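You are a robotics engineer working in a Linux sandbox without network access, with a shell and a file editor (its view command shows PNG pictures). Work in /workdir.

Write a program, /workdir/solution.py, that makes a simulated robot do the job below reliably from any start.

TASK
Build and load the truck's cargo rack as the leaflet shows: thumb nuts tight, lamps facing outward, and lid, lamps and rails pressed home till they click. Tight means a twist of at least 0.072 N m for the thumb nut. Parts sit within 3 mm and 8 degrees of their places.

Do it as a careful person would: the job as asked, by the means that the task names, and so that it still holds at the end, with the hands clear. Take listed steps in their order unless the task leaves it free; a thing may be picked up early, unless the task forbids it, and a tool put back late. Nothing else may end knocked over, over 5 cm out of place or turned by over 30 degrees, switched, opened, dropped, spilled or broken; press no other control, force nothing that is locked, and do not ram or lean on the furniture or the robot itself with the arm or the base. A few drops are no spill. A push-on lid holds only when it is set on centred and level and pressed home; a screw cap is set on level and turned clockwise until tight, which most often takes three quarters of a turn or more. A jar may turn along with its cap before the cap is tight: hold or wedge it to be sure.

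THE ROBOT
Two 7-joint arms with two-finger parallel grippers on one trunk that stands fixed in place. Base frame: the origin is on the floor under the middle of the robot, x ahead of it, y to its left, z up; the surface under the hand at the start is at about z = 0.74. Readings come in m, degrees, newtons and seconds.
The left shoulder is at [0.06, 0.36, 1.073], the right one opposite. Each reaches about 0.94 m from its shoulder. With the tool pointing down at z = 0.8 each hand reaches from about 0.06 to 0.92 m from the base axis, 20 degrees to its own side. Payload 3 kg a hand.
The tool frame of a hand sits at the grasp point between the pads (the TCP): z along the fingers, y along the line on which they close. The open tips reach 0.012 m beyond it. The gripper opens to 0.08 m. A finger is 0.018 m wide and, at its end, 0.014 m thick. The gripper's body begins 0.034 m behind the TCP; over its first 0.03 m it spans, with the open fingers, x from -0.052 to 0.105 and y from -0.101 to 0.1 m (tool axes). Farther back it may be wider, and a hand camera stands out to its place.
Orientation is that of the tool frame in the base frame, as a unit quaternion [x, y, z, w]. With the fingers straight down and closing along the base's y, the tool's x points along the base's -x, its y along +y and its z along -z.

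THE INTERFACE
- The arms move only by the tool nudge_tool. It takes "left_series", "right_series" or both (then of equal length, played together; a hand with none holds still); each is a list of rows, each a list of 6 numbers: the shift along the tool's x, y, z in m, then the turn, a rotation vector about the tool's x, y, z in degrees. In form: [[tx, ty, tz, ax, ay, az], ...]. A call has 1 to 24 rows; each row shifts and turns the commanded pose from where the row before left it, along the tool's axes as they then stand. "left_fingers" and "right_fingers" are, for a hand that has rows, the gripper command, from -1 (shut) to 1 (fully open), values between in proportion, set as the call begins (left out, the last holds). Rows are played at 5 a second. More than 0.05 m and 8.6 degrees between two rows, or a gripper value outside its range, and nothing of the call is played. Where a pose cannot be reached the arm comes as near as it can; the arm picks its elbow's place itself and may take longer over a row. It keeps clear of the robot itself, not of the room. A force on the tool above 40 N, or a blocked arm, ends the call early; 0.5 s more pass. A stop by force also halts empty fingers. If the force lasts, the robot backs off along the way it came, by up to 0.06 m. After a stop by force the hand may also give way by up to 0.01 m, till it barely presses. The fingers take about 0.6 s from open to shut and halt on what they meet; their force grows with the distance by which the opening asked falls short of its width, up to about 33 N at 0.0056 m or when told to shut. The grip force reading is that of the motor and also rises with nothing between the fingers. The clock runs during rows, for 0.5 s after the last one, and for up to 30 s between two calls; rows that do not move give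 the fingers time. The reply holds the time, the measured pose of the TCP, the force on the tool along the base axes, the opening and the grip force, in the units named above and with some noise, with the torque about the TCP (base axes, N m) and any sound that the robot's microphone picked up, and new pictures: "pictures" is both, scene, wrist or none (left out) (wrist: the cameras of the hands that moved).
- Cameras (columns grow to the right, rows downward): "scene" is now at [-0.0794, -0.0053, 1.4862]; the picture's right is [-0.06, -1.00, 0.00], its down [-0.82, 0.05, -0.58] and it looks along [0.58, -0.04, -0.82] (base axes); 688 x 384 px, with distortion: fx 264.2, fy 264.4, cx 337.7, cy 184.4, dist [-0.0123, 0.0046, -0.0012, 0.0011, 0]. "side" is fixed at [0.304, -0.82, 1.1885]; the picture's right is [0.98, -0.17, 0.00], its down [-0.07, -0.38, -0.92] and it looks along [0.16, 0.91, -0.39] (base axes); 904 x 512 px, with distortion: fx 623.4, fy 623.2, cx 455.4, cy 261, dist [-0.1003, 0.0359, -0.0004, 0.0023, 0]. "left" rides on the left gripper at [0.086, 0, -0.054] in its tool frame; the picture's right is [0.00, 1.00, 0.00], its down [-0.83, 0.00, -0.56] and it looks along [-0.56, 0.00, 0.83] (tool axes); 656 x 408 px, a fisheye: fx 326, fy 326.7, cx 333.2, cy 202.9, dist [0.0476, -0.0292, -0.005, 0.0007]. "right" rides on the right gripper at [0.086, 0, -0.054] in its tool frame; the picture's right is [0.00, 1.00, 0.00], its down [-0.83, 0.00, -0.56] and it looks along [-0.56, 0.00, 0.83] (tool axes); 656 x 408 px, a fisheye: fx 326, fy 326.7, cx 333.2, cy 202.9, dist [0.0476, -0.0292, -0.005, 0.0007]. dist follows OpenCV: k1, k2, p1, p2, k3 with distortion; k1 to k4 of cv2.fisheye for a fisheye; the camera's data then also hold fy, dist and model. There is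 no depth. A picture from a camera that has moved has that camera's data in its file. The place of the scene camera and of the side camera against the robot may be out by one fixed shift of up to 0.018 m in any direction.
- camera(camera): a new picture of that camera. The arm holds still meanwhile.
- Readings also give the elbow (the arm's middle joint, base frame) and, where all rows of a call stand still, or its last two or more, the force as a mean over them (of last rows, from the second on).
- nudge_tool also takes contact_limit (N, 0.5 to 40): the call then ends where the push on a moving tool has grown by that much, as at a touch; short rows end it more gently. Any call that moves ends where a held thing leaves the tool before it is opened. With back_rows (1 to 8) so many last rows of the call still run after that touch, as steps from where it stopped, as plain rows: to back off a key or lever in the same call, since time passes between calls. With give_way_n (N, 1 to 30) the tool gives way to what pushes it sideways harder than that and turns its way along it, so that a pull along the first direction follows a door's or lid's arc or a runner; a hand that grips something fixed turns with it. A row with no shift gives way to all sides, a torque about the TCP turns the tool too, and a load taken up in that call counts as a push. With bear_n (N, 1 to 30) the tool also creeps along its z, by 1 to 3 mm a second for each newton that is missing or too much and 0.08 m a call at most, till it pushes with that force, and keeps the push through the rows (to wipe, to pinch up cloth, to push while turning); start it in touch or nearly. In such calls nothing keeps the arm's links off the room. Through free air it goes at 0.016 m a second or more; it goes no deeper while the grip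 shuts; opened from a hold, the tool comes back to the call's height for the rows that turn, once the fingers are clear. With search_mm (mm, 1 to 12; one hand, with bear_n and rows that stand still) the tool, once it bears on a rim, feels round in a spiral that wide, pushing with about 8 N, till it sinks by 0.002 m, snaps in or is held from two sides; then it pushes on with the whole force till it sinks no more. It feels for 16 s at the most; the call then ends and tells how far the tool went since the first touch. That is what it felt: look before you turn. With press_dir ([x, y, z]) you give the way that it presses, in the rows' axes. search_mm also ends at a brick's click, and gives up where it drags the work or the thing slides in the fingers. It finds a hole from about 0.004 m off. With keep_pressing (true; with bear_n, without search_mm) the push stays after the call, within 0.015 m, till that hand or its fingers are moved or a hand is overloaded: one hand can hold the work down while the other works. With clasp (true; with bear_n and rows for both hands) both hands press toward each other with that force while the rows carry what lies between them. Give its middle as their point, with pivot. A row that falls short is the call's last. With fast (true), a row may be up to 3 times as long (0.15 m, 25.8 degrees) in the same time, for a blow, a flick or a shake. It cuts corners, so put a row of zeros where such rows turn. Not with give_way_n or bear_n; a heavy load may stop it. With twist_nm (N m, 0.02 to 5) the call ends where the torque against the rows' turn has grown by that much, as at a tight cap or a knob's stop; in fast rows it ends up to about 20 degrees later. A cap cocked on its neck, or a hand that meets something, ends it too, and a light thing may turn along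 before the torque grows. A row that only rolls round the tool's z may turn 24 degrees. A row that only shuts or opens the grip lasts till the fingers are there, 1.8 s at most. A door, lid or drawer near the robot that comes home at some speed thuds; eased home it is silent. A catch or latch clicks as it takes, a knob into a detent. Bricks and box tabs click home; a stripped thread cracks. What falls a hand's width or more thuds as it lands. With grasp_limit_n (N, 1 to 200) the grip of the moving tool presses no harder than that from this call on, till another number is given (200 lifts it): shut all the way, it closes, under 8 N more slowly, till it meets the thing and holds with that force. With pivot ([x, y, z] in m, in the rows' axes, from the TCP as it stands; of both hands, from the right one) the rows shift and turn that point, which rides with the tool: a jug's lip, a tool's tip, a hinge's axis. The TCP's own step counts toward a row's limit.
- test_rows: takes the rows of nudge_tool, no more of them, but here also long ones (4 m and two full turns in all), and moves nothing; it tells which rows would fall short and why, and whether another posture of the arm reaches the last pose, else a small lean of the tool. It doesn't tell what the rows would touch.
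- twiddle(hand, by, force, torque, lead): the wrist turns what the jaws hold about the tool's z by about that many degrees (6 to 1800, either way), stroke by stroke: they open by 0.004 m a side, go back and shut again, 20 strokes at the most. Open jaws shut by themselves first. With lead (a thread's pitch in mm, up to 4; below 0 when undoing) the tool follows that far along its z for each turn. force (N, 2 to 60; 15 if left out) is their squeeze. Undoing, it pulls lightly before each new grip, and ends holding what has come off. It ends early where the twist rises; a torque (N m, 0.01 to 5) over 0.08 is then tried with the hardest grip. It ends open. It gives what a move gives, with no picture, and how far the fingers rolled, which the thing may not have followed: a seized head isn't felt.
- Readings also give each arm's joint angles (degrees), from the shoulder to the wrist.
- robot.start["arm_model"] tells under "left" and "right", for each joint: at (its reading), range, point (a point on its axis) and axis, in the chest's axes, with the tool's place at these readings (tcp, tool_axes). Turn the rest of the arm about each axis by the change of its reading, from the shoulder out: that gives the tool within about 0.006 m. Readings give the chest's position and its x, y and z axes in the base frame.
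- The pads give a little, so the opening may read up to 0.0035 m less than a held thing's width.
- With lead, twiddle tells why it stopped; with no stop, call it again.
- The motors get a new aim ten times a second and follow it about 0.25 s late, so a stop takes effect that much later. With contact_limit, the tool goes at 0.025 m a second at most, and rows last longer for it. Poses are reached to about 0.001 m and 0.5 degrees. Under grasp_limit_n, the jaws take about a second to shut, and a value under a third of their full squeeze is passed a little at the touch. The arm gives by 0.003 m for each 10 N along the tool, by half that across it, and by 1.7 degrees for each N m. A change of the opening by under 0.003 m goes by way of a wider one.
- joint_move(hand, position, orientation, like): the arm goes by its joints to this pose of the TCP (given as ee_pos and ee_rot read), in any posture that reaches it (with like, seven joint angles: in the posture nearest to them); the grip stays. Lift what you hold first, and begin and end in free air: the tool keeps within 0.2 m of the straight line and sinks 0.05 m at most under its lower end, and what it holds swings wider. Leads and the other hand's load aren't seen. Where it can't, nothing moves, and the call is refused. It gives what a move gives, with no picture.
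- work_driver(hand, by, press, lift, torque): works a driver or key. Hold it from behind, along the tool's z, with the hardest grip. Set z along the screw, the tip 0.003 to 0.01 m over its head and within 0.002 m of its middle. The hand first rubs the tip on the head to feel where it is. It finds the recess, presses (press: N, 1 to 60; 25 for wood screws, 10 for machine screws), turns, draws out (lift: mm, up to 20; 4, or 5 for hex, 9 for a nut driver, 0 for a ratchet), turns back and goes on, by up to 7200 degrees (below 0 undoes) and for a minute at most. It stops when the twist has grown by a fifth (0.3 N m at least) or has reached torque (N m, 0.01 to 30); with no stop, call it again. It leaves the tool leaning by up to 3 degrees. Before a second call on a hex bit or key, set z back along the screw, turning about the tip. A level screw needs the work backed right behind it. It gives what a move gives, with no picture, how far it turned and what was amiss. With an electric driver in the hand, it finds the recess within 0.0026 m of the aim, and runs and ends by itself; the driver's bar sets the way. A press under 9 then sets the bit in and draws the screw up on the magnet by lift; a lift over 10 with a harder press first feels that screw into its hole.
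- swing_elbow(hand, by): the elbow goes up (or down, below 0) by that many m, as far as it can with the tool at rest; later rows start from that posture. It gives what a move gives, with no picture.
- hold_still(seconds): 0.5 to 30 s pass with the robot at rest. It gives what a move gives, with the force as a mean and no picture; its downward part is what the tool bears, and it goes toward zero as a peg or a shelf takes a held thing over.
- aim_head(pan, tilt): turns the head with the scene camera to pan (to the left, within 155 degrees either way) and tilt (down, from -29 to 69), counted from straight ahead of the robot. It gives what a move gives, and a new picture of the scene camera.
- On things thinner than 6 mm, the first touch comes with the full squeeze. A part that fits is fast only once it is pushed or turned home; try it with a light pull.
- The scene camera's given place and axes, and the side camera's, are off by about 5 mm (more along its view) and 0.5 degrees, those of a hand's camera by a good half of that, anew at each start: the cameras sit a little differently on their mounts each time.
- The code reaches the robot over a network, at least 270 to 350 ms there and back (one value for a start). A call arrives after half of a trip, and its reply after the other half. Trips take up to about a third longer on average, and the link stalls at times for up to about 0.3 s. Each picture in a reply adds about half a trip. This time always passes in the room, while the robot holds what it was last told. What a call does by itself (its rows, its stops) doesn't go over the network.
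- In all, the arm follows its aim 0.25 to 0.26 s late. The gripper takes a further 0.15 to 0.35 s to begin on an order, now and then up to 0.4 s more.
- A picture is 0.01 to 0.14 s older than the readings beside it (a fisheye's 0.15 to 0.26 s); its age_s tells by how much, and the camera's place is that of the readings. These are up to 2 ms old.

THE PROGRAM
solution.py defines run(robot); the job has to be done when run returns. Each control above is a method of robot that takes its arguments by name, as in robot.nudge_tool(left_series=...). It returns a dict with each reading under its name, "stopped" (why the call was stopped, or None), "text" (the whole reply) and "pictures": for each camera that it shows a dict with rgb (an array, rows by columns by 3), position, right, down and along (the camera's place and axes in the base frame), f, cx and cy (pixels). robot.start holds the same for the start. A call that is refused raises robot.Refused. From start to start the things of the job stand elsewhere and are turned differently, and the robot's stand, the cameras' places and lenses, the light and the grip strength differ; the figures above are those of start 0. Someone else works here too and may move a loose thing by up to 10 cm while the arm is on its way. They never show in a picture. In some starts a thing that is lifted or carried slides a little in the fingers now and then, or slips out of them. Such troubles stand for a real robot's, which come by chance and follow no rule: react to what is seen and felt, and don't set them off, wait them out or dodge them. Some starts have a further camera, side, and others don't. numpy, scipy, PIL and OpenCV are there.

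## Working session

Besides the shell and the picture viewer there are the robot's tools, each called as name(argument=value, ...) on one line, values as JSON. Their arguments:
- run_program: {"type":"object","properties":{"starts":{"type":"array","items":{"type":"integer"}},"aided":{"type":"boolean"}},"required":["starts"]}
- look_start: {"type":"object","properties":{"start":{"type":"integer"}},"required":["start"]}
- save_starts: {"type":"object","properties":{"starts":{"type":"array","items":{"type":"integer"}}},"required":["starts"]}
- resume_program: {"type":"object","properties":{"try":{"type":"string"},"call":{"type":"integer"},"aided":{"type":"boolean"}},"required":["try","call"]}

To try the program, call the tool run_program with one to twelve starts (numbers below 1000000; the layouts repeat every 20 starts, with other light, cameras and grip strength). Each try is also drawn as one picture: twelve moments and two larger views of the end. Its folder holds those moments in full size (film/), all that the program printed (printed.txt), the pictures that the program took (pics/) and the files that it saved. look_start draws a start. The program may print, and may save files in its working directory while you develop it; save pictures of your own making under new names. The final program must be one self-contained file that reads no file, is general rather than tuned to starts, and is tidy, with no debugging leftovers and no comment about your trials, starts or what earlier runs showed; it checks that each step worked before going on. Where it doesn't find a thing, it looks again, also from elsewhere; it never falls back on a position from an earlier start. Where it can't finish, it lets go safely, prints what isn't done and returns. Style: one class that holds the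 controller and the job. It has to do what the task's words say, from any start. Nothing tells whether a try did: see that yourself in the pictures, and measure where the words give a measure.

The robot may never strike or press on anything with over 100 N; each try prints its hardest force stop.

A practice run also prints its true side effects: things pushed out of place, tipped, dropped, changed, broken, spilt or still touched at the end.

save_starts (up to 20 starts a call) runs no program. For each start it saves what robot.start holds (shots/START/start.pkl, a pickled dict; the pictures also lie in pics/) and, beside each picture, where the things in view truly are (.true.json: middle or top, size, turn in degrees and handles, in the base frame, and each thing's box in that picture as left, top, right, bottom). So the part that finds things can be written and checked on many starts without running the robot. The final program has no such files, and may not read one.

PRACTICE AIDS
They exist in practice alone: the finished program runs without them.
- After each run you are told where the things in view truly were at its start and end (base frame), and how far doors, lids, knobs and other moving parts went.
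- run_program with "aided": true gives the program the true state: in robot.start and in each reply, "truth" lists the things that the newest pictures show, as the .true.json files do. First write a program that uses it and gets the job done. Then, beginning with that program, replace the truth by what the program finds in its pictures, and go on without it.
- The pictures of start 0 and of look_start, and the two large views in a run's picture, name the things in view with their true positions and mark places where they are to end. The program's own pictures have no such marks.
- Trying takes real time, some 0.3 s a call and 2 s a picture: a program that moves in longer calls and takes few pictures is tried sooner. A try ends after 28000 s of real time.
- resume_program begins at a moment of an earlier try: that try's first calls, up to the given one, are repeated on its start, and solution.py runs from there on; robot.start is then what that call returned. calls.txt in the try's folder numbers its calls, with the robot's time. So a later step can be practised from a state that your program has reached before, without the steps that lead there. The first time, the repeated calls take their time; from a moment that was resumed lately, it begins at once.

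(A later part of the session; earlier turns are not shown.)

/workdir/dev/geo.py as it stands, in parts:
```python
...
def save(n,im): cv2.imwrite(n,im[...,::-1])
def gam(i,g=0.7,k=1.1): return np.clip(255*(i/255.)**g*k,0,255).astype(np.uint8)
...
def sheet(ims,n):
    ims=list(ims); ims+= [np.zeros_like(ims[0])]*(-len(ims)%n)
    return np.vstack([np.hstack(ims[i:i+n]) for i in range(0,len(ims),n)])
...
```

run_program(starts=[105,106,108,112,113,115,117,119], aided=true)

```text
start 105: the program ran to its end; ended at 17 s after 6 calls; force stops 0; side effects: none; picture: runs/007_start105/film.png
truly, at the start (base frame, m): cargo rack deck middle [0.451, 0.043, 0.762], turned -93.0 degrees; sand ladder middle [0.315, 0.269, 0.752], turned -94.0 degrees; sand ladder middle [0.377, 0.264, 0.752], turned -94.0 degrees; red jerry can middle [0.373, 0.406, 0.764], turned 82.0 degrees; green jerry can middle [0.449, 0.357, 0.764], turned 32.0 degrees; blue jerry can middle [0.524, 0.198, 0.764], turned 165.0 degrees; model cool box middle [0.327, -0.18, 0.755], turned 142.0 degrees; model gas bottle middle [0.608, -0.15, 0.763], turned 158.0 degrees; model fire extinguisher middle [0.334, -0.092, 0.763], turned -33.0 degrees; model tool chest middle [0.55, -0.221, 0.751], turned 20.0 degrees; thumb nut middle [0.581, 0.39, 0.748], turned -118.0 degrees; thumb nut middle [0.453, 0.226, 0.748], turned -103.0 degrees; cool box lid middle [0.354, -0.272, 0.747], turned 167.0 degrees; model spot lamp middle [0.261, -0.17, 0.757], turned -45.0 degrees; model spot lamp middle [0.413, -0.123, 0.757], turned 18.0 degrees; model spot lamp middle [0.281, -0.026, 0.757], turned 138.0 degrees
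truly, at the end (base frame, m): cargo rack deck middle [0.451, 0.043, 0.762], turned -93.0 degrees; sand ladder middle [0.315, 0.269, 0.752], turned -94.0 degrees; sand ladder middle [0.377, 0.264, 0.752], turned -94.0 degrees; red jerry can middle [0.373, 0.406, 0.764], turned 82.0 degrees; green jerry can middle [0.449, 0.357, 0.764], turned 32.0 degrees; blue jerry can middle [0.524, 0.198, 0.764], turned 165.0 degrees; model cool box middle [0.327, -0.18, 0.755], turned 142.0 degrees; model gas bottle middle [0.608, -0.15, 0.763], turned 158.0 degrees; model fire extinguisher middle [0.334, -0.092, 0.763], turned -33.0 degrees; model tool chest middle [0.55, -0.221, 0.751], turned 20.0 degrees; thumb nut middle [0.581, 0.39, 0.748], turned -118.0 degrees; thumb nut middle [0.453, 0.226, 0.748], turned -103.0 degrees; cool box lid middle [0.354, -0.272, 0.747], turned 167.0 degrees; model spot lamp middle [0.261, -0.17, 0.757], turned -45.0 degrees; model spot lamp middle [0.413, -0.123, 0.757], turned 18.0 degrees; model spot lamp middle [0.281, -0.026, 0.757], turned 138.0 degrees
[12.6, 30.6, 12.0, 78.7, -1.9, 80.5, 23.8] [7.9, 20.2, -6.1, 93.9, 3.0, 76.2, 1.1]

start 106: the program ran to its end; ended at 18 s after 6 calls; force stops 0; side effects: none; picture: runs/007_start106/film.png
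truly, at the start (base frame, m): cargo rack deck middle [0.537, -0.045, 0.762], turned -90.0 degrees; sand ladder middle [0.377, 0.166, 0.752], turned -93.0 degrees; sand ladder middle [0.439, 0.163, 0.752], turned -93.0 degrees; red jerry can middle [0.649, 0.197, 0.764], turned 115.0 degrees; green jerry can middle [0.597, 0.189, 0.764], turned 80.0 degrees; blue jerry can middle [0.724, 0.153, 0.764], turned 71.0 degrees; model cool box middle [0.386, -0.026, 0.755], turned 80.0 degrees; model gas bottle middle [0.495, -0.267, 0.763], turned -83.0 degrees; model fire extinguisher middle [0.406, -0.212, 0.763], turned 22.0 degrees; model tool chest middle [0.559, -0.215, 0.751], turned -60.0 degrees; thumb nut middle [0.569, 0.123, 0.748], turned 28.0 degrees; thumb nut middle [0.423, 0.072, 0.748], turned -162.0 degrees; cool box lid middle [0.468, -0.202, 0.747], turned 179.0 degrees; model spot lamp middle [0.402, -0.33, 0.757], turned 31.0 degrees; model spot lamp middle [0.593, -0.263, 0.757], turned 31.0 degrees; model spot lamp middle [0.429, -0.156, 0.757], turned 94.0 degrees
truly, at the end (base frame, m): cargo rack deck middle [0.537, -0.045, 0.762], turned -90.0 degrees; sand ladder middle [0.377, 0.166, 0.752], turned -93.0 degrees; sand ladder middle [0.439, 0.163, 0.752], turned -93.0 degrees; red jerry can middle [0.649, 0.197, 0.764], turned 115.0 degrees; green jerry can middle [0.597, 0.189, 0.764], turned 80.0 degrees; blue jerry can middle [0.724, 0.153, 0.764], turned 71.0 degrees; model cool box middle [0.386, -0.026, 0.755], turned 80.0 degrees; model gas bottle middle [0.495, -0.267, 0.763], turned -83.0 degrees; model fire extinguisher middle [0.406, -0.212, 0.763], turned 22.0 degrees; model tool chest middle [0.559, -0.215, 0.751], turned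 -60.0 degrees; thumb nut middle [0.569, 0.123, 0.748], turned 28.0 degrees; thumb nut middle [0.423, 0.072, 0.748], turned -162.0 degrees; cool box lid middle [0.468, -0.202, 0.747], turned 179.0 degrees; model spot lamp middle [0.402, -0.33, 0.757], turned 31.0 degrees; model spot lamp middle [0.593, -0.263, 0.757], turned 31.0 degrees; model spot lamp middle [0.429, -0.156, 0.757], turned 94.0 degrees
[17.8, 29.5, 5.0, 79.7, 1.6, 79.9, 22.1] [2.9, 20.0, -0.4, 94.5, 0.5, 75.5, 2.3]

start 108: the program ran to its end; ended at 17 s after 6 calls; force stops 0; side effects: none; picture: runs/007_start108/film.png
truly, at the start (base frame, m): cargo rack deck middle [0.469, 0.127, 0.762], turned -78.0 degrees; sand ladder middle [0.355, 0.344, 0.752], turned -95.0 degrees; sand ladder middle [0.417, 0.338, 0.752], turned -95.0 degrees; red jerry can middle [0.5, 0.347, 0.764], turned -98.0 degrees; green jerry can middle [0.33, 0.131, 0.764], turned -128.0 degrees; blue jerry can middle [0.549, 0.412, 0.764], turned 167.0 degrees; model cool box middle [0.38, -0.125, 0.755], turned -105.0 degrees; model gas bottle middle [0.45, -0.141, 0.763], turned 39.0 degrees; model fire extinguisher middle [0.661, -0.159, 0.763], turned -35.0 degrees; model tool chest middle [0.506, -0.203, 0.751], turned -70.0 degrees; thumb nut middle [0.5, 0.302, 0.748], turned -90.0 degrees; thumb nut middle [0.641, 0.313, 0.748], turned -114.0 degrees; cool box lid middle [0.669, -0.052, 0.747], turned -86.0 degrees; model spot lamp middle [0.433, -0.038, 0.757], turned -98.0 degrees; model spot lamp middle [0.59, -0.177, 0.757], turned -73.0 degrees; model spot lamp middle [0.334, 0.047, 0.757], turned -105.0 degrees
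truly, at the end (base frame, m): cargo rack deck middle [0.469, 0.127, 0.762], turned -78.0 degrees; sand ladder middle [0.355, 0.344, 0.752], turned -95.0 degrees; sand ladder middle [0.417, 0.338, 0.752], turned -95.0 degrees; red jerry can middle [0.5, 0.347, 0.764], turned -98.0 degrees; green jerry can middle [0.33, 0.131, 0.764], turned -128.0 degrees; blue jerry can middle [0.549, 0.412, 0.764], turned 167.0 degrees; model cool box middle [0.38, -0.125, 0.755], turned -105.0 degrees; model gas bottle middle [0.45, -0.141, 0.763], turned 39.0 degrees; model fire extinguisher middle [0.661, -0.159, 0.763], turned -35.0 degrees; model tool chest middle [0.506, -0.203, 0.751], turned -70.0 degrees; thumb nut middle [0.5, 0.302, 0.748], turned -90.0 degrees; thumb nut middle [0.641, 0.313, 0.748], turned -114.0 degrees; cool box lid middle [0.669, -0.052, 0.747], turned -86.0 degrees; model spot lamp middle [0.433, -0.038, 0.757], turned -98.0 degrees; model spot lamp middle [0.59, -0.177, 0.757], turned -73.0 degrees; model spot lamp middle [0.334, 0.047, 0.757], turned -105.0 degrees
[12.6, 30.2, 12.0, 79.3, -2.0, 80.2, 23.8] [4.5, 19.8, -1.9, 94.3, 1.4, 75.9, 2.1]

start 112: the program ran to its end; ended at 18 s after 6 calls; force stops 0; side effects: none; picture: runs/007_start112/film.png
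truly, at the start (base frame, m): cargo rack deck middle [0.583, 0.026, 0.762], turned -93.0 degrees; sand ladder middle [0.469, 0.226, 0.752], turned -92.0 degrees; sand ladder middle [0.531, 0.223, 0.752], turned -92.0 degrees; red jerry can middle [0.735, 0.159, 0.764], turned -118.0 degrees; green jerry can middle [0.508, 0.313, 0.764], turned 156.0 degrees; blue jerry can middle [0.671, 0.254, 0.764], turned 24.0 degrees; model cool box middle [0.454, 0.09, 0.755], turned -117.0 degrees; model gas bottle middle [0.795, -0.22, 0.763], turned 99.0 degrees; model fire extinguisher middle [0.458, -0.195, 0.763], turned -177.0 degrees; model tool chest middle [0.439, -0.147, 0.751], turned 121.0 degrees; thumb nut middle [0.47, -0.031, 0.748], turned 94.0 degrees; thumb nut middle [0.61, 0.185, 0.748], turned 168.0 degrees; cool box lid middle [0.444, -0.266, 0.747], turned -172.0 degrees; model spot lamp middle [0.717, -0.199, 0.757], turned -35.0 degrees; model spot lamp middle [0.522, -0.165, 0.757], turned -10.0 degrees; model spot lamp middle [0.539, -0.206, 0.757], turned 179.0 degrees
truly, at the end (base frame, m): cargo rack deck middle [0.583, 0.026, 0.762], turned -93.0 degrees; sand ladder middle [0.469, 0.226, 0.752], turned -92.0 degrees; sand ladder middle [0.531, 0.223, 0.752], turned -92.0 degrees; red jerry can middle [0.735, 0.159, 0.764], turned -118.0 degrees; green jerry can middle [0.508, 0.313, 0.764], turned 156.0 degrees; blue jerry can middle [0.671, 0.254, 0.764], turned 24.0 degrees; model cool box middle [0.454, 0.09, 0.755], turned -117.0 degrees; model gas bottle middle [0.795, -0.22, 0.763], turned 99.0 degrees; model fire extinguisher middle [0.458, -0.195, 0.763], turned -177.0 degrees; model tool chest middle [0.439, -0.147, 0.751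], turned 121.0 degrees; thumb nut middle [0.47, -0.031, 0.748], turned 94.0 degrees; thumb nut middle [0.61, 0.185, 0.748], turned 168.0 degrees; cool box lid middle [0.444, -0.266, 0.747], turned -172.0 degrees; model spot lamp middle [0.717, -0.199, 0.757], turned -35.0 degrees; model spot lamp middle [0.522, -0.165, 0.757], turned -10.0 degrees; model spot lamp middle [0.539, -0.206, 0.757], turned 179.0 degrees
[11.5, 30.4, 13.5, 79.4, -3.0, 80.2, 24.8] [3.6, 20.3, -1.1, 94.0, 0.8, 75.9, 2.2]

start 113: the program ran to its end; ended at 18 s after 6 calls; force stops 0; side effects: none; picture: runs/007_start113/film.png
truly, at the start (base frame, m): cargo rack deck middle [0.563, -0.014, 0.762], turned 90.0 degrees; sand ladder middle [0.564, 0.178, 0.752], turned -83.0 degrees; sand ladder middle [0.626, 0.185, 0.752], turned -83.0 degrees; red jerry can middle [0.751, 0.237, 0.764], turned -136.0 degrees; green jerry can middle [0.457, 0.204, 0.764], turned 167.0 degrees; blue jerry can middle [0.731, 0.163, 0.764], turned -2.0 degrees; model cool box middle [0.564, -0.256, 0.755], turned 127.0 degrees; model gas bottle middle [0.7, -0.351, 0.763], turned -103.0 degrees; model fire extinguisher middle [0.443, -0.228, 0.763], turned 35.0 degrees; model tool chest middle [0.488, -0.301, 0.751], turned -113.0 degrees; thumb nut middle [0.432, 0.076, 0.748], turned -29.0 degrees; thumb nut middle [0.684, 0.133, 0.748], turned 92.0 degrees; cool box lid middle [0.416, -0.309, 0.747], turned -85.0 degrees; model spot lamp middle [0.57, -0.329, 0.757], turned -77.0 degrees; model spot lamp middle [0.65, -0.339, 0.757], turned 108.0 degrees; model spot lamp middle [0.439, -0.116, 0.757], turned -28.0 degrees
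truly, at the end (base frame, m): cargo rack deck middle [0.563, -0.014, 0.762], turned 90.0 degrees; sand ladder middle [0.564, 0.178, 0.752], turned -83.0 degrees; sand ladder middle [0.626, 0.185, 0.752], turned -83.0 degrees; red jerry can middle [0.751, 0.237, 0.764], turned -136.0 degrees; green jerry can middle [0.457, 0.204, 0.764], turned 167.0 degrees; blue jerry can middle [0.731, 0.163, 0.764], turned -2.0 degrees; model cool box middle [0.564, -0.256, 0.755], turned 127.0 degrees; model gas bottle middle [0.7, -0.351, 0.763], turned -103.0 degrees; model fire extinguisher middle [0.443, -0.228, 0.763], turned 35.0 degrees; model tool chest middle [0.488, -0.301, 0.751], turned -113.0 degrees; thumb nut middle [0.432, 0.076, 0.748], turned -29.0 degrees; thumb nut middle [0.684, 0.133, 0.748], turned 92.0 degrees; cool box lid middle [0.416, -0.309, 0.747], turned -85.0 degrees; model spot lamp middle [0.57, -0.329, 0.757], turned -77.0 degrees; model spot lamp middle [0.65, -0.339, 0.757], turned 108.0 degrees; model spot lamp middle [0.439, -0.116, 0.757], turned -28.0 degrees
[12.9, 30.2, 11.4, 79.4, -1.8, 80.1, 23.5] [4.6, 20.3, -2.2, 93.6, 1.3, 76.2, 2.2]

start 115: the program ran to its end; ended at 18 s after 6 calls; force stops 0; side effects: none; picture: runs/007_start115/film.png
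truly, at the start (base frame, m): cargo rack deck middle [0.548, -0.021, 0.762], turned -92.0 degrees; sand ladder middle [0.454, 0.189, 0.752], turned -96.0 degrees; sand ladder middle [0.515, 0.183, 0.752], turned -96.0 degrees; red jerry can middle [0.611, 0.174, 0.764], turned -144.0 degrees; green jerry can middle [0.647, 0.26, 0.764], turned 112.0 degrees; blue jerry can middle [0.374, 0.269, 0.764], turned -117.0 degrees; model cool box middle [0.47, -0.228, 0.755], turned -156.0 degrees; model gas bottle middle [0.386, -0.119, 0.763], turned -38.0 degrees; model fire extinguisher middle [0.385, -0.172, 0.763], turned 58.0 degrees; model tool chest middle [0.626, -0.336, 0.751], turned 58.0 degrees; thumb nut middle [0.393, -0.035, 0.748], turned 115.0 degrees; thumb nut middle [0.422, 0.03, 0.748], turned -158.0 degrees; cool box lid middle [0.38, -0.35, 0.747], turned 27.0 degrees; model spot lamp middle [0.546, -0.194, 0.757], turned 24.0 degrees; model spot lamp middle [0.598, -0.241, 0.763], turned 26.0 degrees; model spot lamp middle [0.521, -0.291, 0.757], turned -80.0 degrees
truly, at the end (base frame, m): cargo rack deck middle [0.548, -0.021, 0.762], turned -92.0 degrees; sand ladder middle [0.454, 0.189, 0.752], turned -96.0 degrees; sand ladder middle [0.515, 0.183, 0.752], turned -96.0 degrees; red jerry can middle [0.611, 0.174, 0.764], turned -144.0 degrees; green jerry can middle [0.647, 0.26, 0.764], turned 112.0 degrees; blue jerry can middle [0.374, 0.269, 0.764], turned -117.0 degrees; model cool box middle [0.47, -0.228, 0.755], turned -156.0 degrees; model gas bottle middle [0.386, -0.119, 0.763], turned -38.0 degrees; model fire extinguisher middle [0.385, -0.172, 0.763], turned 58.0 degrees; model tool chest middle [0.626, -0.336, 0.751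], turned 58.0 degrees; thumb nut middle [0.393, -0.035, 0.748], turned 115.0 degrees; thumb nut middle [0.422, 0.03, 0.748], turned -158.0 degrees; cool box lid middle [0.38, -0.35, 0.747], turned 27.0 degrees; model spot lamp middle [0.546, -0.194, 0.757], turned 24.0 degrees; model spot lamp middle [0.598, -0.241, 0.763], turned 26.0 degrees; model spot lamp middle [0.521, -0.291, 0.757], turned -80.0 degrees
[14.7, 30.1, 9.4, 79.4, -1.0, 80.1, 23.3] [4.0, 20.3, -1.5, 93.8, 0.8, 76.0, 2.2]

start 117: the program ran to its end; ended at 18 s after 6 calls; force stops 0; side effects: none; picture: runs/007_start117/film.png
truly, at the start (base frame, m): cargo rack deck middle [0.383, 0.049, 0.762], turned -175.0 degrees; sand ladder middle [0.452, 0.238, 0.752], turned -61.0 degrees; sand ladder middle [0.506, 0.269, 0.752], turned -61.0 degrees; red jerry can middle [0.617, 0.306, 0.764], turned 132.0 degrees; green jerry can middle [0.719, 0.185, 0.764], turned -86.0 degrees; blue jerry can middle [0.58, 0.137, 0.764], turned -81.0 degrees; model cool box middle [0.354, -0.248, 0.755], turned -101.0 degrees; model gas bottle middle [0.375, -0.112, 0.763], turned -171.0 degrees; model fire extinguisher middle [0.315, -0.109, 0.763], turned -30.0 degrees; model tool chest middle [0.347, -0.162, 0.751], turned -62.0 degrees; thumb nut middle [0.496, -0.072, 0.748], turned -12.0 degrees; thumb nut middle [0.305, 0.317, 0.748], turned 160.0 degrees; cool box lid middle [0.476, -0.287, 0.747], turned 122.0 degrees; model spot lamp middle [0.428, -0.221, 0.757], turned -101.0 degrees; model spot lamp middle [0.52, -0.163, 0.763], turned -60.0 degrees; model spot lamp middle [0.274, -0.223, 0.757], turned 53.0 degrees
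truly, at the end (base frame, m): cargo rack deck middle [0.383, 0.049, 0.762], turned -175.0 degrees; sand ladder middle [0.452, 0.238, 0.752], turned -61.0 degrees; sand ladder middle [0.506, 0.269, 0.752], turned -61.0 degrees; red jerry can middle [0.617, 0.306, 0.764], turned 132.0 degrees; green jerry can middle [0.719, 0.185, 0.764], turned -86.0 degrees; blue jerry can middle [0.58, 0.137, 0.764], turned -81.0 degrees; model cool box middle [0.354, -0.248, 0.755], turned -101.0 degrees; model gas bottle middle [0.375, -0.112, 0.763], turned -171.0 degrees; model fire extinguisher middle [0.315, -0.109, 0.763], turned -30.0 degrees; model tool chest middle [0.347, -0.162, 0.751], turned -62.0 degrees; thumb nut middle [0.496, -0.072, 0.748], turned -12.0 degrees; thumb nut middle [0.305, 0.317, 0.748], turned 160.0 degrees; cool box lid middle [0.476, -0.287, 0.747], turned 122.0 degrees; model spot lamp middle [0.428, -0.221, 0.757], turned -101.0 degrees; model spot lamp middle [0.52, -0.163, 0.763], turned -60.0 degrees; model spot lamp middle [0.274, -0.223, 0.757], turned 53.0 degrees
[13.5, 30.4, 10.9, 79.1, -1.5, 79.9, 24.0] [2.7, 20.1, -0.3, 94.3, 0.5, 76.1, 2.2]

start 119: the program ran to its end; ended at 17 s after 6 calls; force stops 0; side effects: none; picture: runs/007_start119/film.png
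truly, at the start (base frame, m): cargo rack deck middle [0.594, 0.028, 0.762], turned -88.0 degrees; sand ladder middle [0.509, 0.26, 0.752], turned -95.0 degrees; sand ladder middle [0.57, 0.255, 0.752], turned -95.0 degrees; red jerry can middle [0.809, 0.097, 0.764], turned 89.0 degrees; green jerry can middle [0.747, 0.331, 0.764], turned -51.0 degrees; blue jerry can middle [0.478, 0.081, 0.764], turned 47.0 degrees; model cool box middle [0.488, -0.192, 0.755], turned 79.0 degrees; model gas bottle middle [0.653, -0.287, 0.763], turned 66.0 degrees; model fire extinguisher middle [0.588, -0.129, 0.763], turned 133.0 degrees; model tool chest middle [0.817, -0.289, 0.751], turned -106.0 degrees; thumb nut middle [0.727, 0.143, 0.748], turned -65.0 degrees; thumb nut middle [0.452, -0.007, 0.748], turned -155.0 degrees; cool box lid middle [0.563, -0.202, 0.747], turned 113.0 degrees; model spot lamp middle [0.478, -0.072, 0.757], turned -113.0 degrees; model spot lamp middle [0.735, -0.244, 0.757], turned -105.0 degrees; model spot lamp middle [0.732, -0.128, 0.757], turned -96.0 degrees
truly, at the end (base frame, m): cargo rack deck middle [0.594, 0.028, 0.762], turned -88.0 degrees; sand ladder middle [0.509, 0.26, 0.752], turned -95.0 degrees; sand ladder middle [0.57, 0.255, 0.752], turned -95.0 degrees; red jerry can middle [0.809, 0.097, 0.764], turned 89.0 degrees; green jerry can middle [0.747, 0.331, 0.764], turned -51.0 degrees; blue jerry can middle [0.478, 0.081, 0.764], turned 47.0 degrees; model cool box middle [0.488, -0.192, 0.755], turned 79.0 degrees; model gas bottle middle [0.653, -0.287, 0.763], turned 66.0 degrees; model fire extinguisher middle [0.588, -0.129, 0.763], turned 133.0 degrees; model tool chest middle [0.817, -0.289, 0.751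], turned -106.0 degrees; thumb nut middle [0.727, 0.143, 0.748], turned -65.0 degrees; thumb nut middle [0.452, -0.007, 0.748], turned -155.0 degrees; cool box lid middle [0.563, -0.202, 0.747], turned 113.0 degrees; model spot lamp middle [0.478, -0.072, 0.757], turned -113.0 degrees; model spot lamp middle [0.735, -0.244, 0.757], turned -105.0 degrees; model spot lamp middle [0.732, -0.128, 0.757], turned -96.0 degrees
[11.9, 30.3, 13.0, 79.4, -2.7, 80.4, 24.6] [6.2, 20.3, -4.3, 94.1, 1.9, 76.0, 1.4]
```

```bash
cd /workdir/dev
python3 - <<'E'
import pickle,glob,numpy as np
from scipy.spatial.transform import Rotation as R
np.set_printoptions(precision=3,suppress=True,linewidth=200)
for h in('left','right'):
  A=[]
  for f in glob.glob('../runs/00[67]_*/log.pkl'):
    log,_=pickle.load(open(f,'rb'))
    for t,o in log:
        if h in o['pictures']:
            p=o['pictures'][h]; E=R.from_quat(o[h+'_ee_rot']).as_matrix(); C=R.from_matrix(np.array([p['right'],p['down'],p['along']]).T).as_matrix()
            A.append(np.r_[E.T@(np.array(p['position'])-o[h+'_ee_pos'])*1000,(E.T@C).T.ravel()])
  A=np.array(A); print(len(A),A.mean(0).round(4),'\n',A.std(0))
print(p['position'],p['right'],o['right_ee_pos'],o['right_ee_rot'])
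print({k:(v if k!='pictures' and k!='truth' else 0) for k,v in o.items() if k!='aim'})
E
```

```text
88 [ 86.488  -0.028 -54.403   0.      1.      0.     -0.827   0.     -0.562  -0.562  -0.      0.827] 
 [0.507 0.454 0.227 0.001 0.    0.001 0.001 0.001 0.001 0.001 0.001 0.001]
88 [ 86.29   -0.126 -53.385  -0.      1.      0.     -0.827  -0.     -0.562  -0.562  -0.      0.827] 
 [0.831 0.401 0.551 0.001 0.    0.001 0.001 0.001 0.001 0.001 0.001 0.001]
[ 0.603 -0.332  1.107] [-0.002  1.    -0.001] [0.6782, -0.3322, 1.0391] [-0.001, 0.996, 0.0, -0.091]
{'stopped': None, 'text': "time: 17.5\nleft_ee_pos: [0.6814, 0.0992, 1.0396]\nleft_ee_rot: [-0.003, 0.996, -0.001, -0.085]\nleft_ft_force: [-0.4, -0.2, 0.0]\nleft_mean force: [0.14, -0.15, -0.16]\nleft_moment: [-0.02, -0.03, -0.03]\nleft_gripper_width: 0.08\nleft_finger_force: 0.1\nleft_joint angles: [13.5, 30.4, 10.9, 79.1, -1.5, 79.9, 24.0]\nleft_elbow: [0.2814, 0.2916, 1.3037]\nright_ee_pos: [0.6782, -0.3322, 1.0391]\nright_ee_rot: [-0.001, 0.996, 0.0, -0.091]\nright_ft_force: [0.3, -0.2, -0.3]\nright_mean force: [0.17, -0.42, 0.34]\nright_moment: [0.0, 0.0, -0.02]\nright_gripper_width: 0.0799\nright_finger_force: 0.1\nright_joint angles: [2.7, 20.1, -0.3, 94.3, 0.5, 76.1, 2.2]\nright_elbow: [0.2465, -0.3555, 1.3426]\nleft joints allow a turn about the tool's z of: [250.0, -100.0]\nright joints allow a turn about the tool's z of: [120.0, -220.0]\nchest position: [-0.0001, 0.0, 1.0729]\nchest axes: [[1.0, 0.0, 0.0], [0.0, 1.0, 0.0], [0.0, 0.0, 1.0]]\nhead pan, tilt: [5.7, 53.8]", 'time': 17.5, 'left_ee_pos': [0.6814, 0.0992, 1.0396], 'left_ee_rot': [-0.003, 0.996, -0.001, -0.085], 'left_ft_force': [-0.4, -0.2, 0.0], 'left_mean force': [0.14, -0.15, -0.16], 'left_moment': [-0.02, -0.03, -0.03], 'left_gripper_width': 0.08, 'left_finger_force':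 0.1, 'left_joint angles': [13.5, 30.4, 10.9, 79.1, -1.5, 79.9, 24.0], 'left_elbow': [0.2814, 0.2916, 1.3037], 'right_ee_pos': [0.6782, -0.3322, 1.0391], 'right_ee_rot': [-0.001, 0.996, 0.0, -0.091], 'right_ft_force': [0.3, -0.2, -0.3], 'right_mean force': [0.17, -0.42, 0.34], 'right_moment': [0.0, 0.0, -0.02], 'right_gripper_width': 0.0799, 'right_finger_force': 0.1, 'right_joint angles': [2.7, 20.1, -0.3, 94.3, 0.5, 76.1, 2.2], 'right_elbow': [0.2465, -0.3555, 1.3426], "left joints allow a turn about the tool's z of": [250.0, -100.0], "right joints allow a turn about the tool's z of": [120.0, -220.0], 'chest position': [-0.0001, 0.0, 1.0729], 'chest axes': [[1.0, 0.0, 0.0], [0.0, 1.0, 0.0], [0.0, 0.0, 1.0]], 'head pan, tilt': [5.7, 53.8], 'truth': 0, 'pictures': 0}
```

```bash
cd /workdir/dev; cat > p1.py <<'E'
"""Builds and loads the model truck's cargo rack.

Every thing has a small solid model. The models are matched against the pictures of the hand
cameras to find the things, to measure how a part sits in the fingers, and to check the result.
Poses are 4 x 4 matrices in metres; the models are written in millimetres.
"""
from types import SimpleNamespace as Bag

import cv2
import numpy as np
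from numpy.linalg import inv, norm
from scipy import ndimage
from scipy.spatial.transform import Rotation

MM = 0.001
DEG = np.pi / 180


# ---------------------------------------------------------------- poses

def frame(at=(0, 0, 0), yaw=0.0, pitch=0.0, roll=0.0):
    pose = np.eye(4)
    pose[:3, :3] = Rotation.from_euler('ZYX', [yaw, pitch, roll], degrees=True).as_matrix()
    pose[:3, 3] = at
    return pose


def apply(pose, points):
    return np.asarray(points) @ pose[:3, :3].T + pose[:3, 3]


def twist(six):
    pose = frame(six[:3])
    pose[:3, :3] = Rotation.from_rotvec(six[3:]).as_matrix()
    return pose


def untwist(pose):
    return np.r_[pose[:3, 3], Rotation.from_matrix(pose[:3, :3]).as_rotvec()]


def unit(v):
    return v / (norm(v, axis=-1, keepdims=True) + 1e-12)


def heading(pose):
    return np.arctan2(pose[1, 0], pose[0, 0]) / DEG


def raised(pose, by):
    return frame((0, 0, by)) @ pose


def spread(shift, turn):
    """How far a pose may be off along and about its own axes, from mm and degrees."""
    return np.r_[np.ones(3) * shift * MM, np.ones(3) * turn * DEG] + 1e-7


# ---------------------------------------------------------------- solid models

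# Colours as multiples of the table's colour, for a face that looks up.
PAINTS = dict(
    wood=(1, 1, 1), pine=(0.95, 0.9, 0.82), grey=(0.55, 0.66, 0.92), black=(0.32, 0.37, 0.47),
    steel=(1.0, 1.15, 1.4), white=(1.37, 1.59, 2.03), tan=(1.13, 1.19, 1.24), orange=(1.35, 0.9, 0.55),
    brass=(1.0, 0.88, 0.4), yellow=(1.25, 1.18, 0.38), lens=(1.4, 1.32, 0.75), red=(1.0, 0.36, 0.42),
    green=(0.33, 0.68, 0.5), blue=(0.3, 0.52, 1.25), teal=(0.27, 0.66, 0.86), finger=(1.25, 1.5, 1.9),
    rubber=(0.42, 0.48, 0.58))
COLOURS = np.array(list(PAINTS.values()), np.float32)


def rect(w, d, z, r=0.0):
    corners = np.array([[1, 1], [-1, 1], [-1, -1], [1, -1]]) * [w / 2 - r, d / 2 - r]
    arc = np.linspace(0, 90, 4) * DEG if r else np.zeros(1)
    return np.array([[x + r * np.cos(a + k * np.pi / 2), y + r * np.sin(a + k * np.pi / 2), z]
                     for k, (x, y) in enumerate(corners) for a in arc])


def disc(d, z, n=16):
    a = np.arange(n) * 2 * np.pi / n
    r = d / (1 + np.cos(np.pi / n))
    return np.c_[r * np.cos(a), r * np.sin(a), np.full(n, z)]


def loft(paint, rings, at=(0, 0, 0), **turn):
    """A solid through a stack of rings: its triangles, and its edges with the normals beside them."""
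    v = apply(frame(at, **turn), np.array(rings, float)) * MM
    w = np.roll(v, -1, 1)
    n = v.shape[1]
    sides = unit(np.cross(w[:-1] - v[:-1] + w[1:] - v[1:], v[1:] - v[:-1] + w[1:] - w[:-1]))
    ends = unit(np.cross(v[[0, -1]], w[[0, -1]]).sum(1)) * [[-1], [1]]
    faces = np.concatenate([np.tile(ends[0], (1, n, 1)), sides, np.tile(ends[1], (1, n, 1))])
    edges = np.concatenate([np.stack([v, w, faces[:-1], faces[1:]], 2).reshape(-1, 4, 3),
                            np.stack([v[:-1], v[1:], np.roll(sides, 1, 1), sides], 2).reshape(-1, 4, 3)])
    low, high = (np.tile(v[k].mean(0), (n, 1)) for k in (0, -1))
    tris = np.concatenate([np.stack([v[:-1], w[:-1], w[1:]], 2).reshape(-1, 3, 3),
                           np.stack([v[:-1], w[1:], v[1:]], 2).reshape(-1, 3, 3),
                           np.stack([low, w[0], v[0]], 1), np.stack([high, v[-1], w[-1]], 1)])
    return Bag(edges=edges, tris=tris, paint=np.full(len(tris), list(PAINTS).index(paint)))


def block(paint, w, d, z0, z1, at=(0, 0, 0), r=0.0):
    return loft(paint, [rect(w, d, z0, r), rect(w, d, z1, r)], at)


def lathe(paint, profile, at=(0, 0, 0), **turn):
    return loft(paint, [disc(d, z) for d, z in profile], at, **turn)


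def plate(paint, profile, thick, at=(0, 0, 0), **turn):
    """A profile in x and z, as thick as given along y."""
    return loft(paint, [[(x, z, y) for x, z in profile] for y in (-thick / 2, thick / 2)], at, roll=90, **turn)


def pocket(paint, size, height, wall, at):
    """A socket with a lead-in: round for one measure, else oblong."""
    shape = disc if len(size) == 1 else rect
    return loft(paint, [shape(*(s - 2 * inset for s in size), z) for inset, z in
                        ((0, 0), (0, height), (wall - 1, height), (wall, height - 1.5), (wall, 0))], at)


def join(*solids):
    model = Bag(**{k: np.concatenate([getattr(s, k) for s in solids]) for k in ('edges', 'tris', 'paint')})
    model.normals = unit(np.cross(model.tris[:, 1] - model.tris[:, 0], model.tris[:, 2] - model.tris[:, 0]))
    model.crease = (model.edges[:, 2] * model.edges[:, 3]).sum(1) < 0.75
    model.corners = np.unique(model.tris.reshape(-1, 3), axis=0)
    model.middle = (model.corners.min(0) + model.corners.max(0)) / 2
    model.radius = norm(model.corners - model.middle, axis=1).max()
    return model


TOP = 14
STUDS = [(-50, 33), (22, 33)]
CAN_PLACES = dict(blue=(-96, 38), green=(-96, 0), red=(-96, -38))
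BOX_PLACE, CHEST_PLACE, BOTTLE_PLACE, EXTINGUISHER_PLACE = (-32, -31), (70, 28), (30, -33), (72, -33)
LAMP_PLACES = [(110, y) for y in (51, 17, -17, -51)]
RAIL_PLACES = [(-6, 70), (-6, -70)]

DECK = join(
    block('grey', 244, 156, 8, TOP, r=9),
    *[pocket('grey', (40.9, 22.8), 10, 2.3, (*at, TOP)) for at in CAN_PLACES.values()],
    pocket('grey', (59.4, 39.2), 5.6, 2.3, (*BOX_PLACE, TOP)),
    pocket('grey', (27.2, 49.3), 5.7, 2.4, (*CHEST_PLACE, TOP)),
    pocket('grey', (31.5,), 8, 2.6, (*BOTTLE_PLACE, TOP)),
    pocket('grey', (19.6,), 11.4, 2.6, (*EXTINGUISHER_PLACE, TOP)),
    *[pocket('grey', (12.6, 12.6), 9.5, 2.7, (*at, TOP)) for at in LAMP_PLACES],
    *[pocket('grey', (12,), 9.5, 2.9, (x + end, y, TOP)) for x, y in RAIL_PLACES for end in (-75, 75)],
    *[lathe('grey', [(11.8, 0), (11.8, 8)], (*at, TOP)) for at in STUDS],
    *[lathe('steel', [(4.9, 8), (4.9, 30), (3.4, 31)], (*at, TOP)) for at in STUDS])
LADDER = join(block('orange', 104.2, 30.1, 0, 5, r=6),
              *[lathe('black', [(6.3, 4), (6.3, 5.05)], (x, 0, 0)) for x in (-36, 36)])
NUT = join(lathe('brass', [(13, 0), (13, 5.7), (21.8, 5.7), (21.8, 16)]), lathe('black', [(5.6, 15), (5.6, 16.05)]))
CANS = {paint: join(
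    plate(paint, [(-17.1, 0), (17.1, 0), (17.1, 35.4), (8.4, 39.6), (-17.1, 39.6)], 16.6),
    *[plate(paint, [(-14.5, 39.6), (7, 39.6), (3.8, 46), (-13.1, 46)], 1.8, (0, y, 0)) for y in (-5, 0, 5)],
    lathe('black', [(6.9, 0), (6.9, 3.6)], (12.7, 0, 38.3), pitch=38)) for paint in CAN_PLACES}
BOX = join(loft('teal', [rect(53.6, 33.3, 0, 3.4), rect(53.6, 33.3, 29.7, 3.4),
                         rect(49.2, 28.9, 29.7, 1.7), rect(49.2, 28.9, 2, 1.7)]))
LID = join(block('white', 56, 36.2, 7.8, 14.6, r=2), block('white', 48, 27, 0, 7.8))
CHEST = join(block('tan', 22.3, 44, 0, 21.7), block('black', 1.4, 16.4, 24.8, 26.2),
             *[block('black', 1.4, 1.4, 21.7, 24.8, (0, y, 0)) for y in (-7.5, 7.5)])
BOTTLE = join(lathe('yellow', [(23, 0), (25.2, 1), (25.2, 31.7), (22, 37), (15.9, 39), (15.9, 47.2),
                               (12.9, 47.2), (12.9, 39)]))
EXTINGUISHER = join(
    lathe('red', [(13.8, 0), (13.8, 15.7)]), lathe('white', [(13.8, 15.7), (13.8, 27)]),
    lathe('red', [(13.8, 27), (13.8, 33.8), (5.3, 40)]), lathe('steel', [(4.6, 40), (4.6, 44.5)]),
    block('black', 9.8, 2.8, 44.5, 46.1, (-1, 0, 0)))
LAMP = join(
    lathe('black', [(12.4, -7), (20.4, -3.7), (20.4, 5.1)], (0, 0, 23.8), pitch=90),
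    lathe('steel', [(20.6, 5.1), (20.6, 6.6)], (0, 0, 23.8), pitch=90),
    lathe('lens', [(17.5, 6.6), (17.5, 6.8)], (0, 0, 23.8), pitch=90),
    block('black', 5.7, 5.7, 0, 9), block('black', 9.5, 9.5, 9, 14))
RAIL = join(
    loft('black', [rect(157, 4.5, 27.5), rect(157.4, 6, 28.7), rect(157.4, 6, 35.3), rect(155, 3.5, 36.7)]),
    block('black', 150, 4.4, 15.3, 18.5), *[block('black', 4.2, 4.4, 18.5, 27.5, (x, 0, 0)) for x in (-25, 25)],
    *[lathe('black', [(5.5, 0), (5.5, 9.8), (6.9, 9.8), (6.9, 27.5)], (x, 0, 0)) for x in (-75, 75)])

MOUNT = frame((0.086, 0, -0.054)) @ frame(pitch=-34.21) @ frame(yaw=90)


def hand_model(width, a=8.8, t=8, y0=0.5, z0=-6.5, z1=12, r=1.5, g=14):
    """What the hand's own camera sees of it, in the tool frame."""
    solids = [block('finger', 56, 200, -90, -34)]
    for turn in (90, -90):
        y = width / MM / 2
        solids += [
            loft('rubber', [rect(z1 - z0, 2 * a, k, r) + [-(z0 + z1) / 2, 0, 0] for k in (y + y0, y + t)], pitch=90, yaw=turn),
            loft('finger', [rect(z1 - z0, 2 * a, k, r) + [-(z0 + z1) / 2, 0, 0] for k in (y + t, y + g)], pitch=90, yaw=turn),
            plate('finger', [(y + 18, -34), (y + 27, -34), (y + 26, -24), (y + g, z0), (y + t, z0)], 2 * a + 1, yaw=turn)]
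    return join(*solids)
E
cat > p2.py <<'E'


# ---------------------------------------------------------------- pictures

def view_of(picture, hand, width):
    """A hand camera's picture in multiples of the table's colour, with the tool's pose."""
    given = frame(picture['position'])
    given[:3, :3] = Rotation.from_matrix(np.array([picture[k] for k in ('right', 'down', 'along')]).T).as_matrix()
    rgb = picture['rgb'].astype(np.float32) + 4
    some = rgb[10:270:3, 60:-60:3].reshape(-1, 3)
    warm, sandy = np.log(some[:, :2] / some[:, 1:]).T
    wooden = (warm > 0.03) & (warm < 0.35) & (sandy > 0.1) & (sandy < 0.5)
    if wooden.mean() > 0.03:
        hand.wood = np.median(some[wooden], 0)
    return Bag(hand=hand, tool=given @ inv(MOUNT), image=cv2.GaussianBlur(rgb / hand.wood, (0, 0), 0.7),
               focal=np.array([picture['f'], picture['fy']]), centre=np.array([picture['cx'], picture['cy']]),
               dist=picture['dist'], fingers=Bag(model=hand_model(width), pose=np.eye(4), hand=hand))


def eye_pose(view):
    return view.tool @ view.hand.camera.pose


def seen_pose(view, thing):
    """A thing's pose in the camera's frame. The pose of a held thing counts from the tool."""
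    return inv(view.hand.camera.pose if thing.hand is view.hand else eye_pose(view)) @ thing.pose


def pixels(view, points):
    r = np.hypot(points[..., 0], points[..., 1]) + 1e-12
    t = np.arctan2(r, points[..., 2])
    bend = np.polyval([*view.dist[::-1], 1], t * t)
    return points[..., :2] * (t * bend / r)[..., None] * view.focal + view.centre


def in_picture(view, uv, rim=4):
    rows, columns = view.image.shape[:2]
    return ((uv > rim) & (uv < [columns - rim, rows - rim])).all(-1) & (norm(uv - view.centre, axis=-1) < 330)


def sample(image, uv):
    uv = uv.astype(np.float32)
    return cv2.remap(image, uv[..., 0], uv[..., 1], cv2.INTER_LINEAR, borderMode=cv2.BORDER_REPLICATE)


def cast(model, eye, rays):
    """The first face that each unit ray from the eye meets, and how far off (infinite for none)."""
    face, depth = np.zeros(len(rays), int), np.full(len(rays), np.inf)
    front = np.flatnonzero(((eye - model.tris[:, 0]) * model.normals).sum(1) > 1e-6)
    tris = model.tris[front] - eye
    corners = unit(tris)
    middle = unit(corners.sum(1))
    cone = (corners * middle[:, None]).sum(2).min(1) - 1e-6
    t, r = np.nonzero(middle.astype(np.float32) @ rays.T.astype(np.float32) > cone[:, None].astype(np.float32))
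    weights = np.einsum('nij,ni->nj', inv(tris)[t], rays[r])
    inside = weights.min(1) > -1e-9
    t, r, far = t[inside], r[inside], 1 / weights[inside].sum(1)
    order = np.argsort(-far)
    face[r[order]], depth[r[order]] = front[t[order]], far[order]
    return face, depth


def trace(view, things, rays, behind=None):
    """The colour and the distance of what each ray of the camera should meet."""
    colour, depth = np.ones((len(rays), 3), np.float32), np.full(len(rays), np.inf)
    if behind:
        colour, depth = behind[0].copy(), behind[1].copy()
    up = eye_pose(view)[2, :3]
    for thing in things:
        pose, model = seen_pose(view, thing), thing.model
        middle = apply(pose, model.middle)
        near = np.flatnonzero((rays @ middle) ** 2 > middle @ middle - model.radius ** 2)
        if len(near):
            face, far = cast(model, inv(pose)[:3, 3], rays[near] @ pose[:3, :3])
            first = far < depth[near]
            face, near = face[first], near[first]
            shade = 0.72 + 0.28 * np.maximum(model.normals[face] @ (up @ pose[:3, :3]), -0.3)
            colour[near], depth[near] = COLOURS[model.paint[face]] * shade[:, None], far[first]
    return colour, depth


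def outline(model, eye, step):
    """Points along a model's contours and creases, and the directions of these lines."""
    a, b, left, right = model.edges.transpose(1, 0, 2)
    front = [((eye - a) * normal).sum(1) > 0 for normal in (left, right)]
    use = np.flatnonzero((front[0] != front[1]) | (front[0] & model.crease))
    along = unit(a - b)[use]
    run = np.cumsum(norm(a - b, axis=1)[use])
    marks = np.arange(step / 2, run[-1], max(step, run[-1] / 1500))
    k = np.searchsorted(run, marks)
    return b[use][k] + along[k] * (run[k] - marks)[:, None], along[k]


def find_edges(image, uv, normal, change, reach):
    """How far along each normal the expected change of colour lies, and how strong it is."""
    s = np.arange(-reach - 1.5, reach + 1.51, 0.5)
    line = (sample(image, uv[:, None] + s[None, :, None] * normal[:, None]) * unit(change)[:, None]).sum(2)
    slope = line[:, 2:] - line[:, :-2]
    s, before, here, after = s[2:-2], slope[:, :-2], slope[:, 1:-1], slope[:, 2:]
    merit = np.where((here >= before) & (here > after), here, 0) * np.exp(-(s / reach) ** 2)
    k = np.arange(len(uv)), merit.argmax(1)
    fine = np.clip(0.25 * (before[k] - after[k]) / (before[k] - 2 * here[k] + after[k] - 1e-9), -0.25, 0.25)
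    return s[k[1]] + fine, np.where(merit[k] > 0, here[k], 0)


def match(view, thing, scene, reach):
    """Compares a thing's edges with a picture: their shifts, and how poses would change them."""
    pose = seen_pose(view, thing)
    pixel = 1 / view.focal[0]
    points, along = outline(thing.model, inv(pose)[:3, 3], 2.5 * pixel * norm(apply(pose, thing.model.middle)))
    seen = apply(pose, points)
    across = np.cross(unit(seen), along @ pose[:3, :3].T)
    keep = in_picture(view, pixels(view, seen)) & (norm(across, axis=1) > 0.25)
    points, seen, across = points[keep], seen[keep], unit(across[keep])
    rays = np.concatenate([unit(unit(seen) + k * pixel * across) for k in (-0.8, 0, 0.8)])
    others = [t for t in [view.fingers, *scene] if t is not thing]
    colour, depth = trace(view, [thing, *others], rays)
    colour, depth = colour.reshape(3, -1, 3), depth.reshape(3, -1)
    change = colour[2] - colour[0]
    keep = (depth[1] > norm(seen, axis=1) - 0.8 * MM) & (norm(change, axis=1) > 0.1)
    if keep.sum() < 4:
        return None
    points, seen, across, change = points[keep], seen[keep], across[keep], change[keep]
    uv = pixels(view, seen)
    motion = np.stack([pixels(view, seen + 1e-5 * axis) - uv for axis in np.eye(3)], 1) / 1e-5
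    tangent = np.einsum('ni,nij->nj', np.cross(across, unit(seen)), motion)
    normal = unit(tangent[:, ::-1] * [1, -1])
    normal *= np.sign(np.einsum('ni,nij,nj->n', across, motion, normal))[:, None]
    shift, strength = find_edges(view.image, uv, normal, change, reach)
    slope = np.einsum('nij,nj->ni', motion, normal)
    own = slope @ pose[:3, :3]
    return Bag(shift=shift, weight=np.minimum(strength / 0.08, 1) ** 2 / (1 + (shift / (0.35 * reach)) ** 2),
               by_thing=np.c_[own, np.cross(points, own)], by_camera=-np.c_[slope, np.cross(seen, slope)])


def fit(pairs, free, scene, reaches):
    """Moves the free things and cameras, each within its spread, till the edges of all pairs
    (view, thing) agree with the pictures. Returns the share of the edges that were found."""
    starts = [item.pose for item, _ in free]
    stiff = 1 / np.concatenate([limits for _, limits in free]) ** 2
    for reach in reaches:
        matrix = np.diag(stiff)
        pull = -stiff * np.concatenate([untwist(inv(s) @ item.pose) for s, (item, _) in zip(starts, free)])
        found = [np.zeros(1)]
        for view, thing in pairs:
            m = match(view, thing, scene, reach)
            if m:
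                slopes = np.hstack([m.by_thing * (item is thing) + m.by_camera * (item is view.hand.camera)
                                    for item, _ in free])
                matrix += slopes.T @ (slopes * m.weight[:, None])
                pull += slopes.T @ (m.weight * m.shift)
                found.append(m.weight)
        for (item, _), step in zip(free, np.linalg.solve(matrix, pull).reshape(-1, 6)):
            item.pose = item.pose @ twist(step)
    return np.concatenate(found).mean()
E
cat > dv.py <<'E'
"""dev helpers"""
import pickle,glob,sys,time
for f in ('p1','p2','p3'):
    try: exec(open('/workdir/dev/%s.py'%f).read())
    except FileNotFoundError: pass
from geo import save,sheet,label,gam
np.set_printoptions(precision=2,suppress=True,linewidth=200)
def mkhand(n): return Bag(name=n,camera=Bag(pose=MOUNT.copy()),wood=np.array([130,110,85.],np.float32))
def load(s,tags=('survey',)):
    f=glob.glob('/workdir/runs/00[67]_start%d/log.pkl'%s)[0]
    log,truth=pickle.load(open(f,'rb')); H={h:mkhand(h) for h in('left','right')}; V=[]
    for t,o in log:
        for h,p in o['pictures'].items():
            if t in tags:
                v=view_of(p,H[h],o[h+'_gripper_width']); v.rgb=p['rgb']; v.tag=t; v.o=o; V.append(v)
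    return H,V,truth
STARTS=[0,1,2,3,105,106,108,112,113,115,117,119]
def overlay(v,things,centre=None,half=None,size=400,g=0.75,scene=(),step=None):
    C=eye_pose(v); P=[]
    for t in things:
        G=seen_pose(v,t); X,_=outline(t.model,inv(G)[:3,3],step or (half/22 if half else 0.002)); c=apply(G,X)
        P.append(c[trace(v,[*things,*scene],unit(c))[1]>norm(c,axis=1)-0.0008])
    c=np.concatenate(P) if P else np.zeros((0,3))
    if half is None:
        k=size/656; im=cv2.resize(gam(v.rgb,g),None,fx=k,fy=k,interpolation=cv2.INTER_CUBIC); uv=(pixels(v,c)+.5)*k-.5
    else:
        o=apply(seen_pose(v,things[0]),things[0].model.middle) if centre is None else apply(inv(C),centre)
        a=unit(o); up=C[2,:3]; r=unit(np.cross(a,up)); d=np.cross(a,r)
        s=(np.arange(size)-size/2+.5)*2*half/size
        m=pixels(v,o+s[None,:,None]*r+s[:,None,None]*d).astype(np.float32)
        im=gam(cv2.remap(v.rgb,m[...,0],m[...,1],cv2.INTER_CUBIC),g)
        q=c*(norm(o)/(c@a))[:,None]; uv=np.c_[q@r,q@d]*size/2/half+size/2-.5
    for u in uv:
        if np.all(abs(u)<5000): cv2.circle(im,(int(u[0]*16),int(u[1]*16)),10,(0,255,0),-1,cv2.LINE_AA,4)
    return im
E
cat > cal2.py <<'E'
from dv import *
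print(MOUNT[:3].T)
ims=[]
for s in (0,1,2,3):
    H,V,truth=load(s,('survey','deck')); t=truth[0]
    deck=Bag(model=DECK,pose=frame((*t['centre'][:2],0.74),t['yaw']),hand=None)
    t0=time.time()
    q=fit([(v,deck) for v in V],[(deck,spread((10,10,0),(0,0,5)))]+[(h.camera,spread(3,0.15)) for h in H.values()],[],(10,8,6,4,3,2,2))
    print(s,q,deck.pose[:3,3]*1000,heading(deck.pose),[untwist(inv(MOUNT)@h.camera.pose)*1000 for h in H.values()],time.time()-t0)
    ims+=[overlay(v,[v.fingers],size=1968)[780:,150:800] for v in V[2:4]]
save('../v/a.png',sheet(ims[:6],3))
E
python3 cal2.py
```

```text
[[ 0.    1.    0.  ]
 [-0.83  0.   -0.56]
 [-0.56  0.    0.83]
 [ 0.09  0.   -0.05]]
0 0.5478924263315301 [433.98  35.85 740.  ] -91.1903210293844 [array([ 0.18, -1.27, -1.07,  0.39,  2.63,  1.04]), array([-0.85,  2.28, -4.57,  1.9 ,  1.54,  0.4 ])] 2.6455178260803223
1 0.5089371242631016 [453.58  -6.11 740.  ] -91.57616734480264 [array([ 2.44,  4.09, -7.62, -5.2 , -0.  , -1.27]), array([-2.29, -1.12,  1.37, -4.48,  4.52,  4.41])] 2.531141519546509
2 0.5847721313122477 [599.    31.91 740.  ] -88.91090923845866 [array([-0.98,  1.08,  2.15, -1.57,  3.65, -0.86]), array([ 2.19, -0.15, -4.56, -2.92,  0.35, -2.92])] 3.124835252761841
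3 0.5270369256219987 [450.88  92.47 740.  ] -90.4306362663201 [array([2.53, 0.54, 1.7 , 0.59, 0.77, 0.99]), array([ 1.19,  0.16, -4.71, -1.13,  1.68,  0.43])] 2.4835140705108643
```

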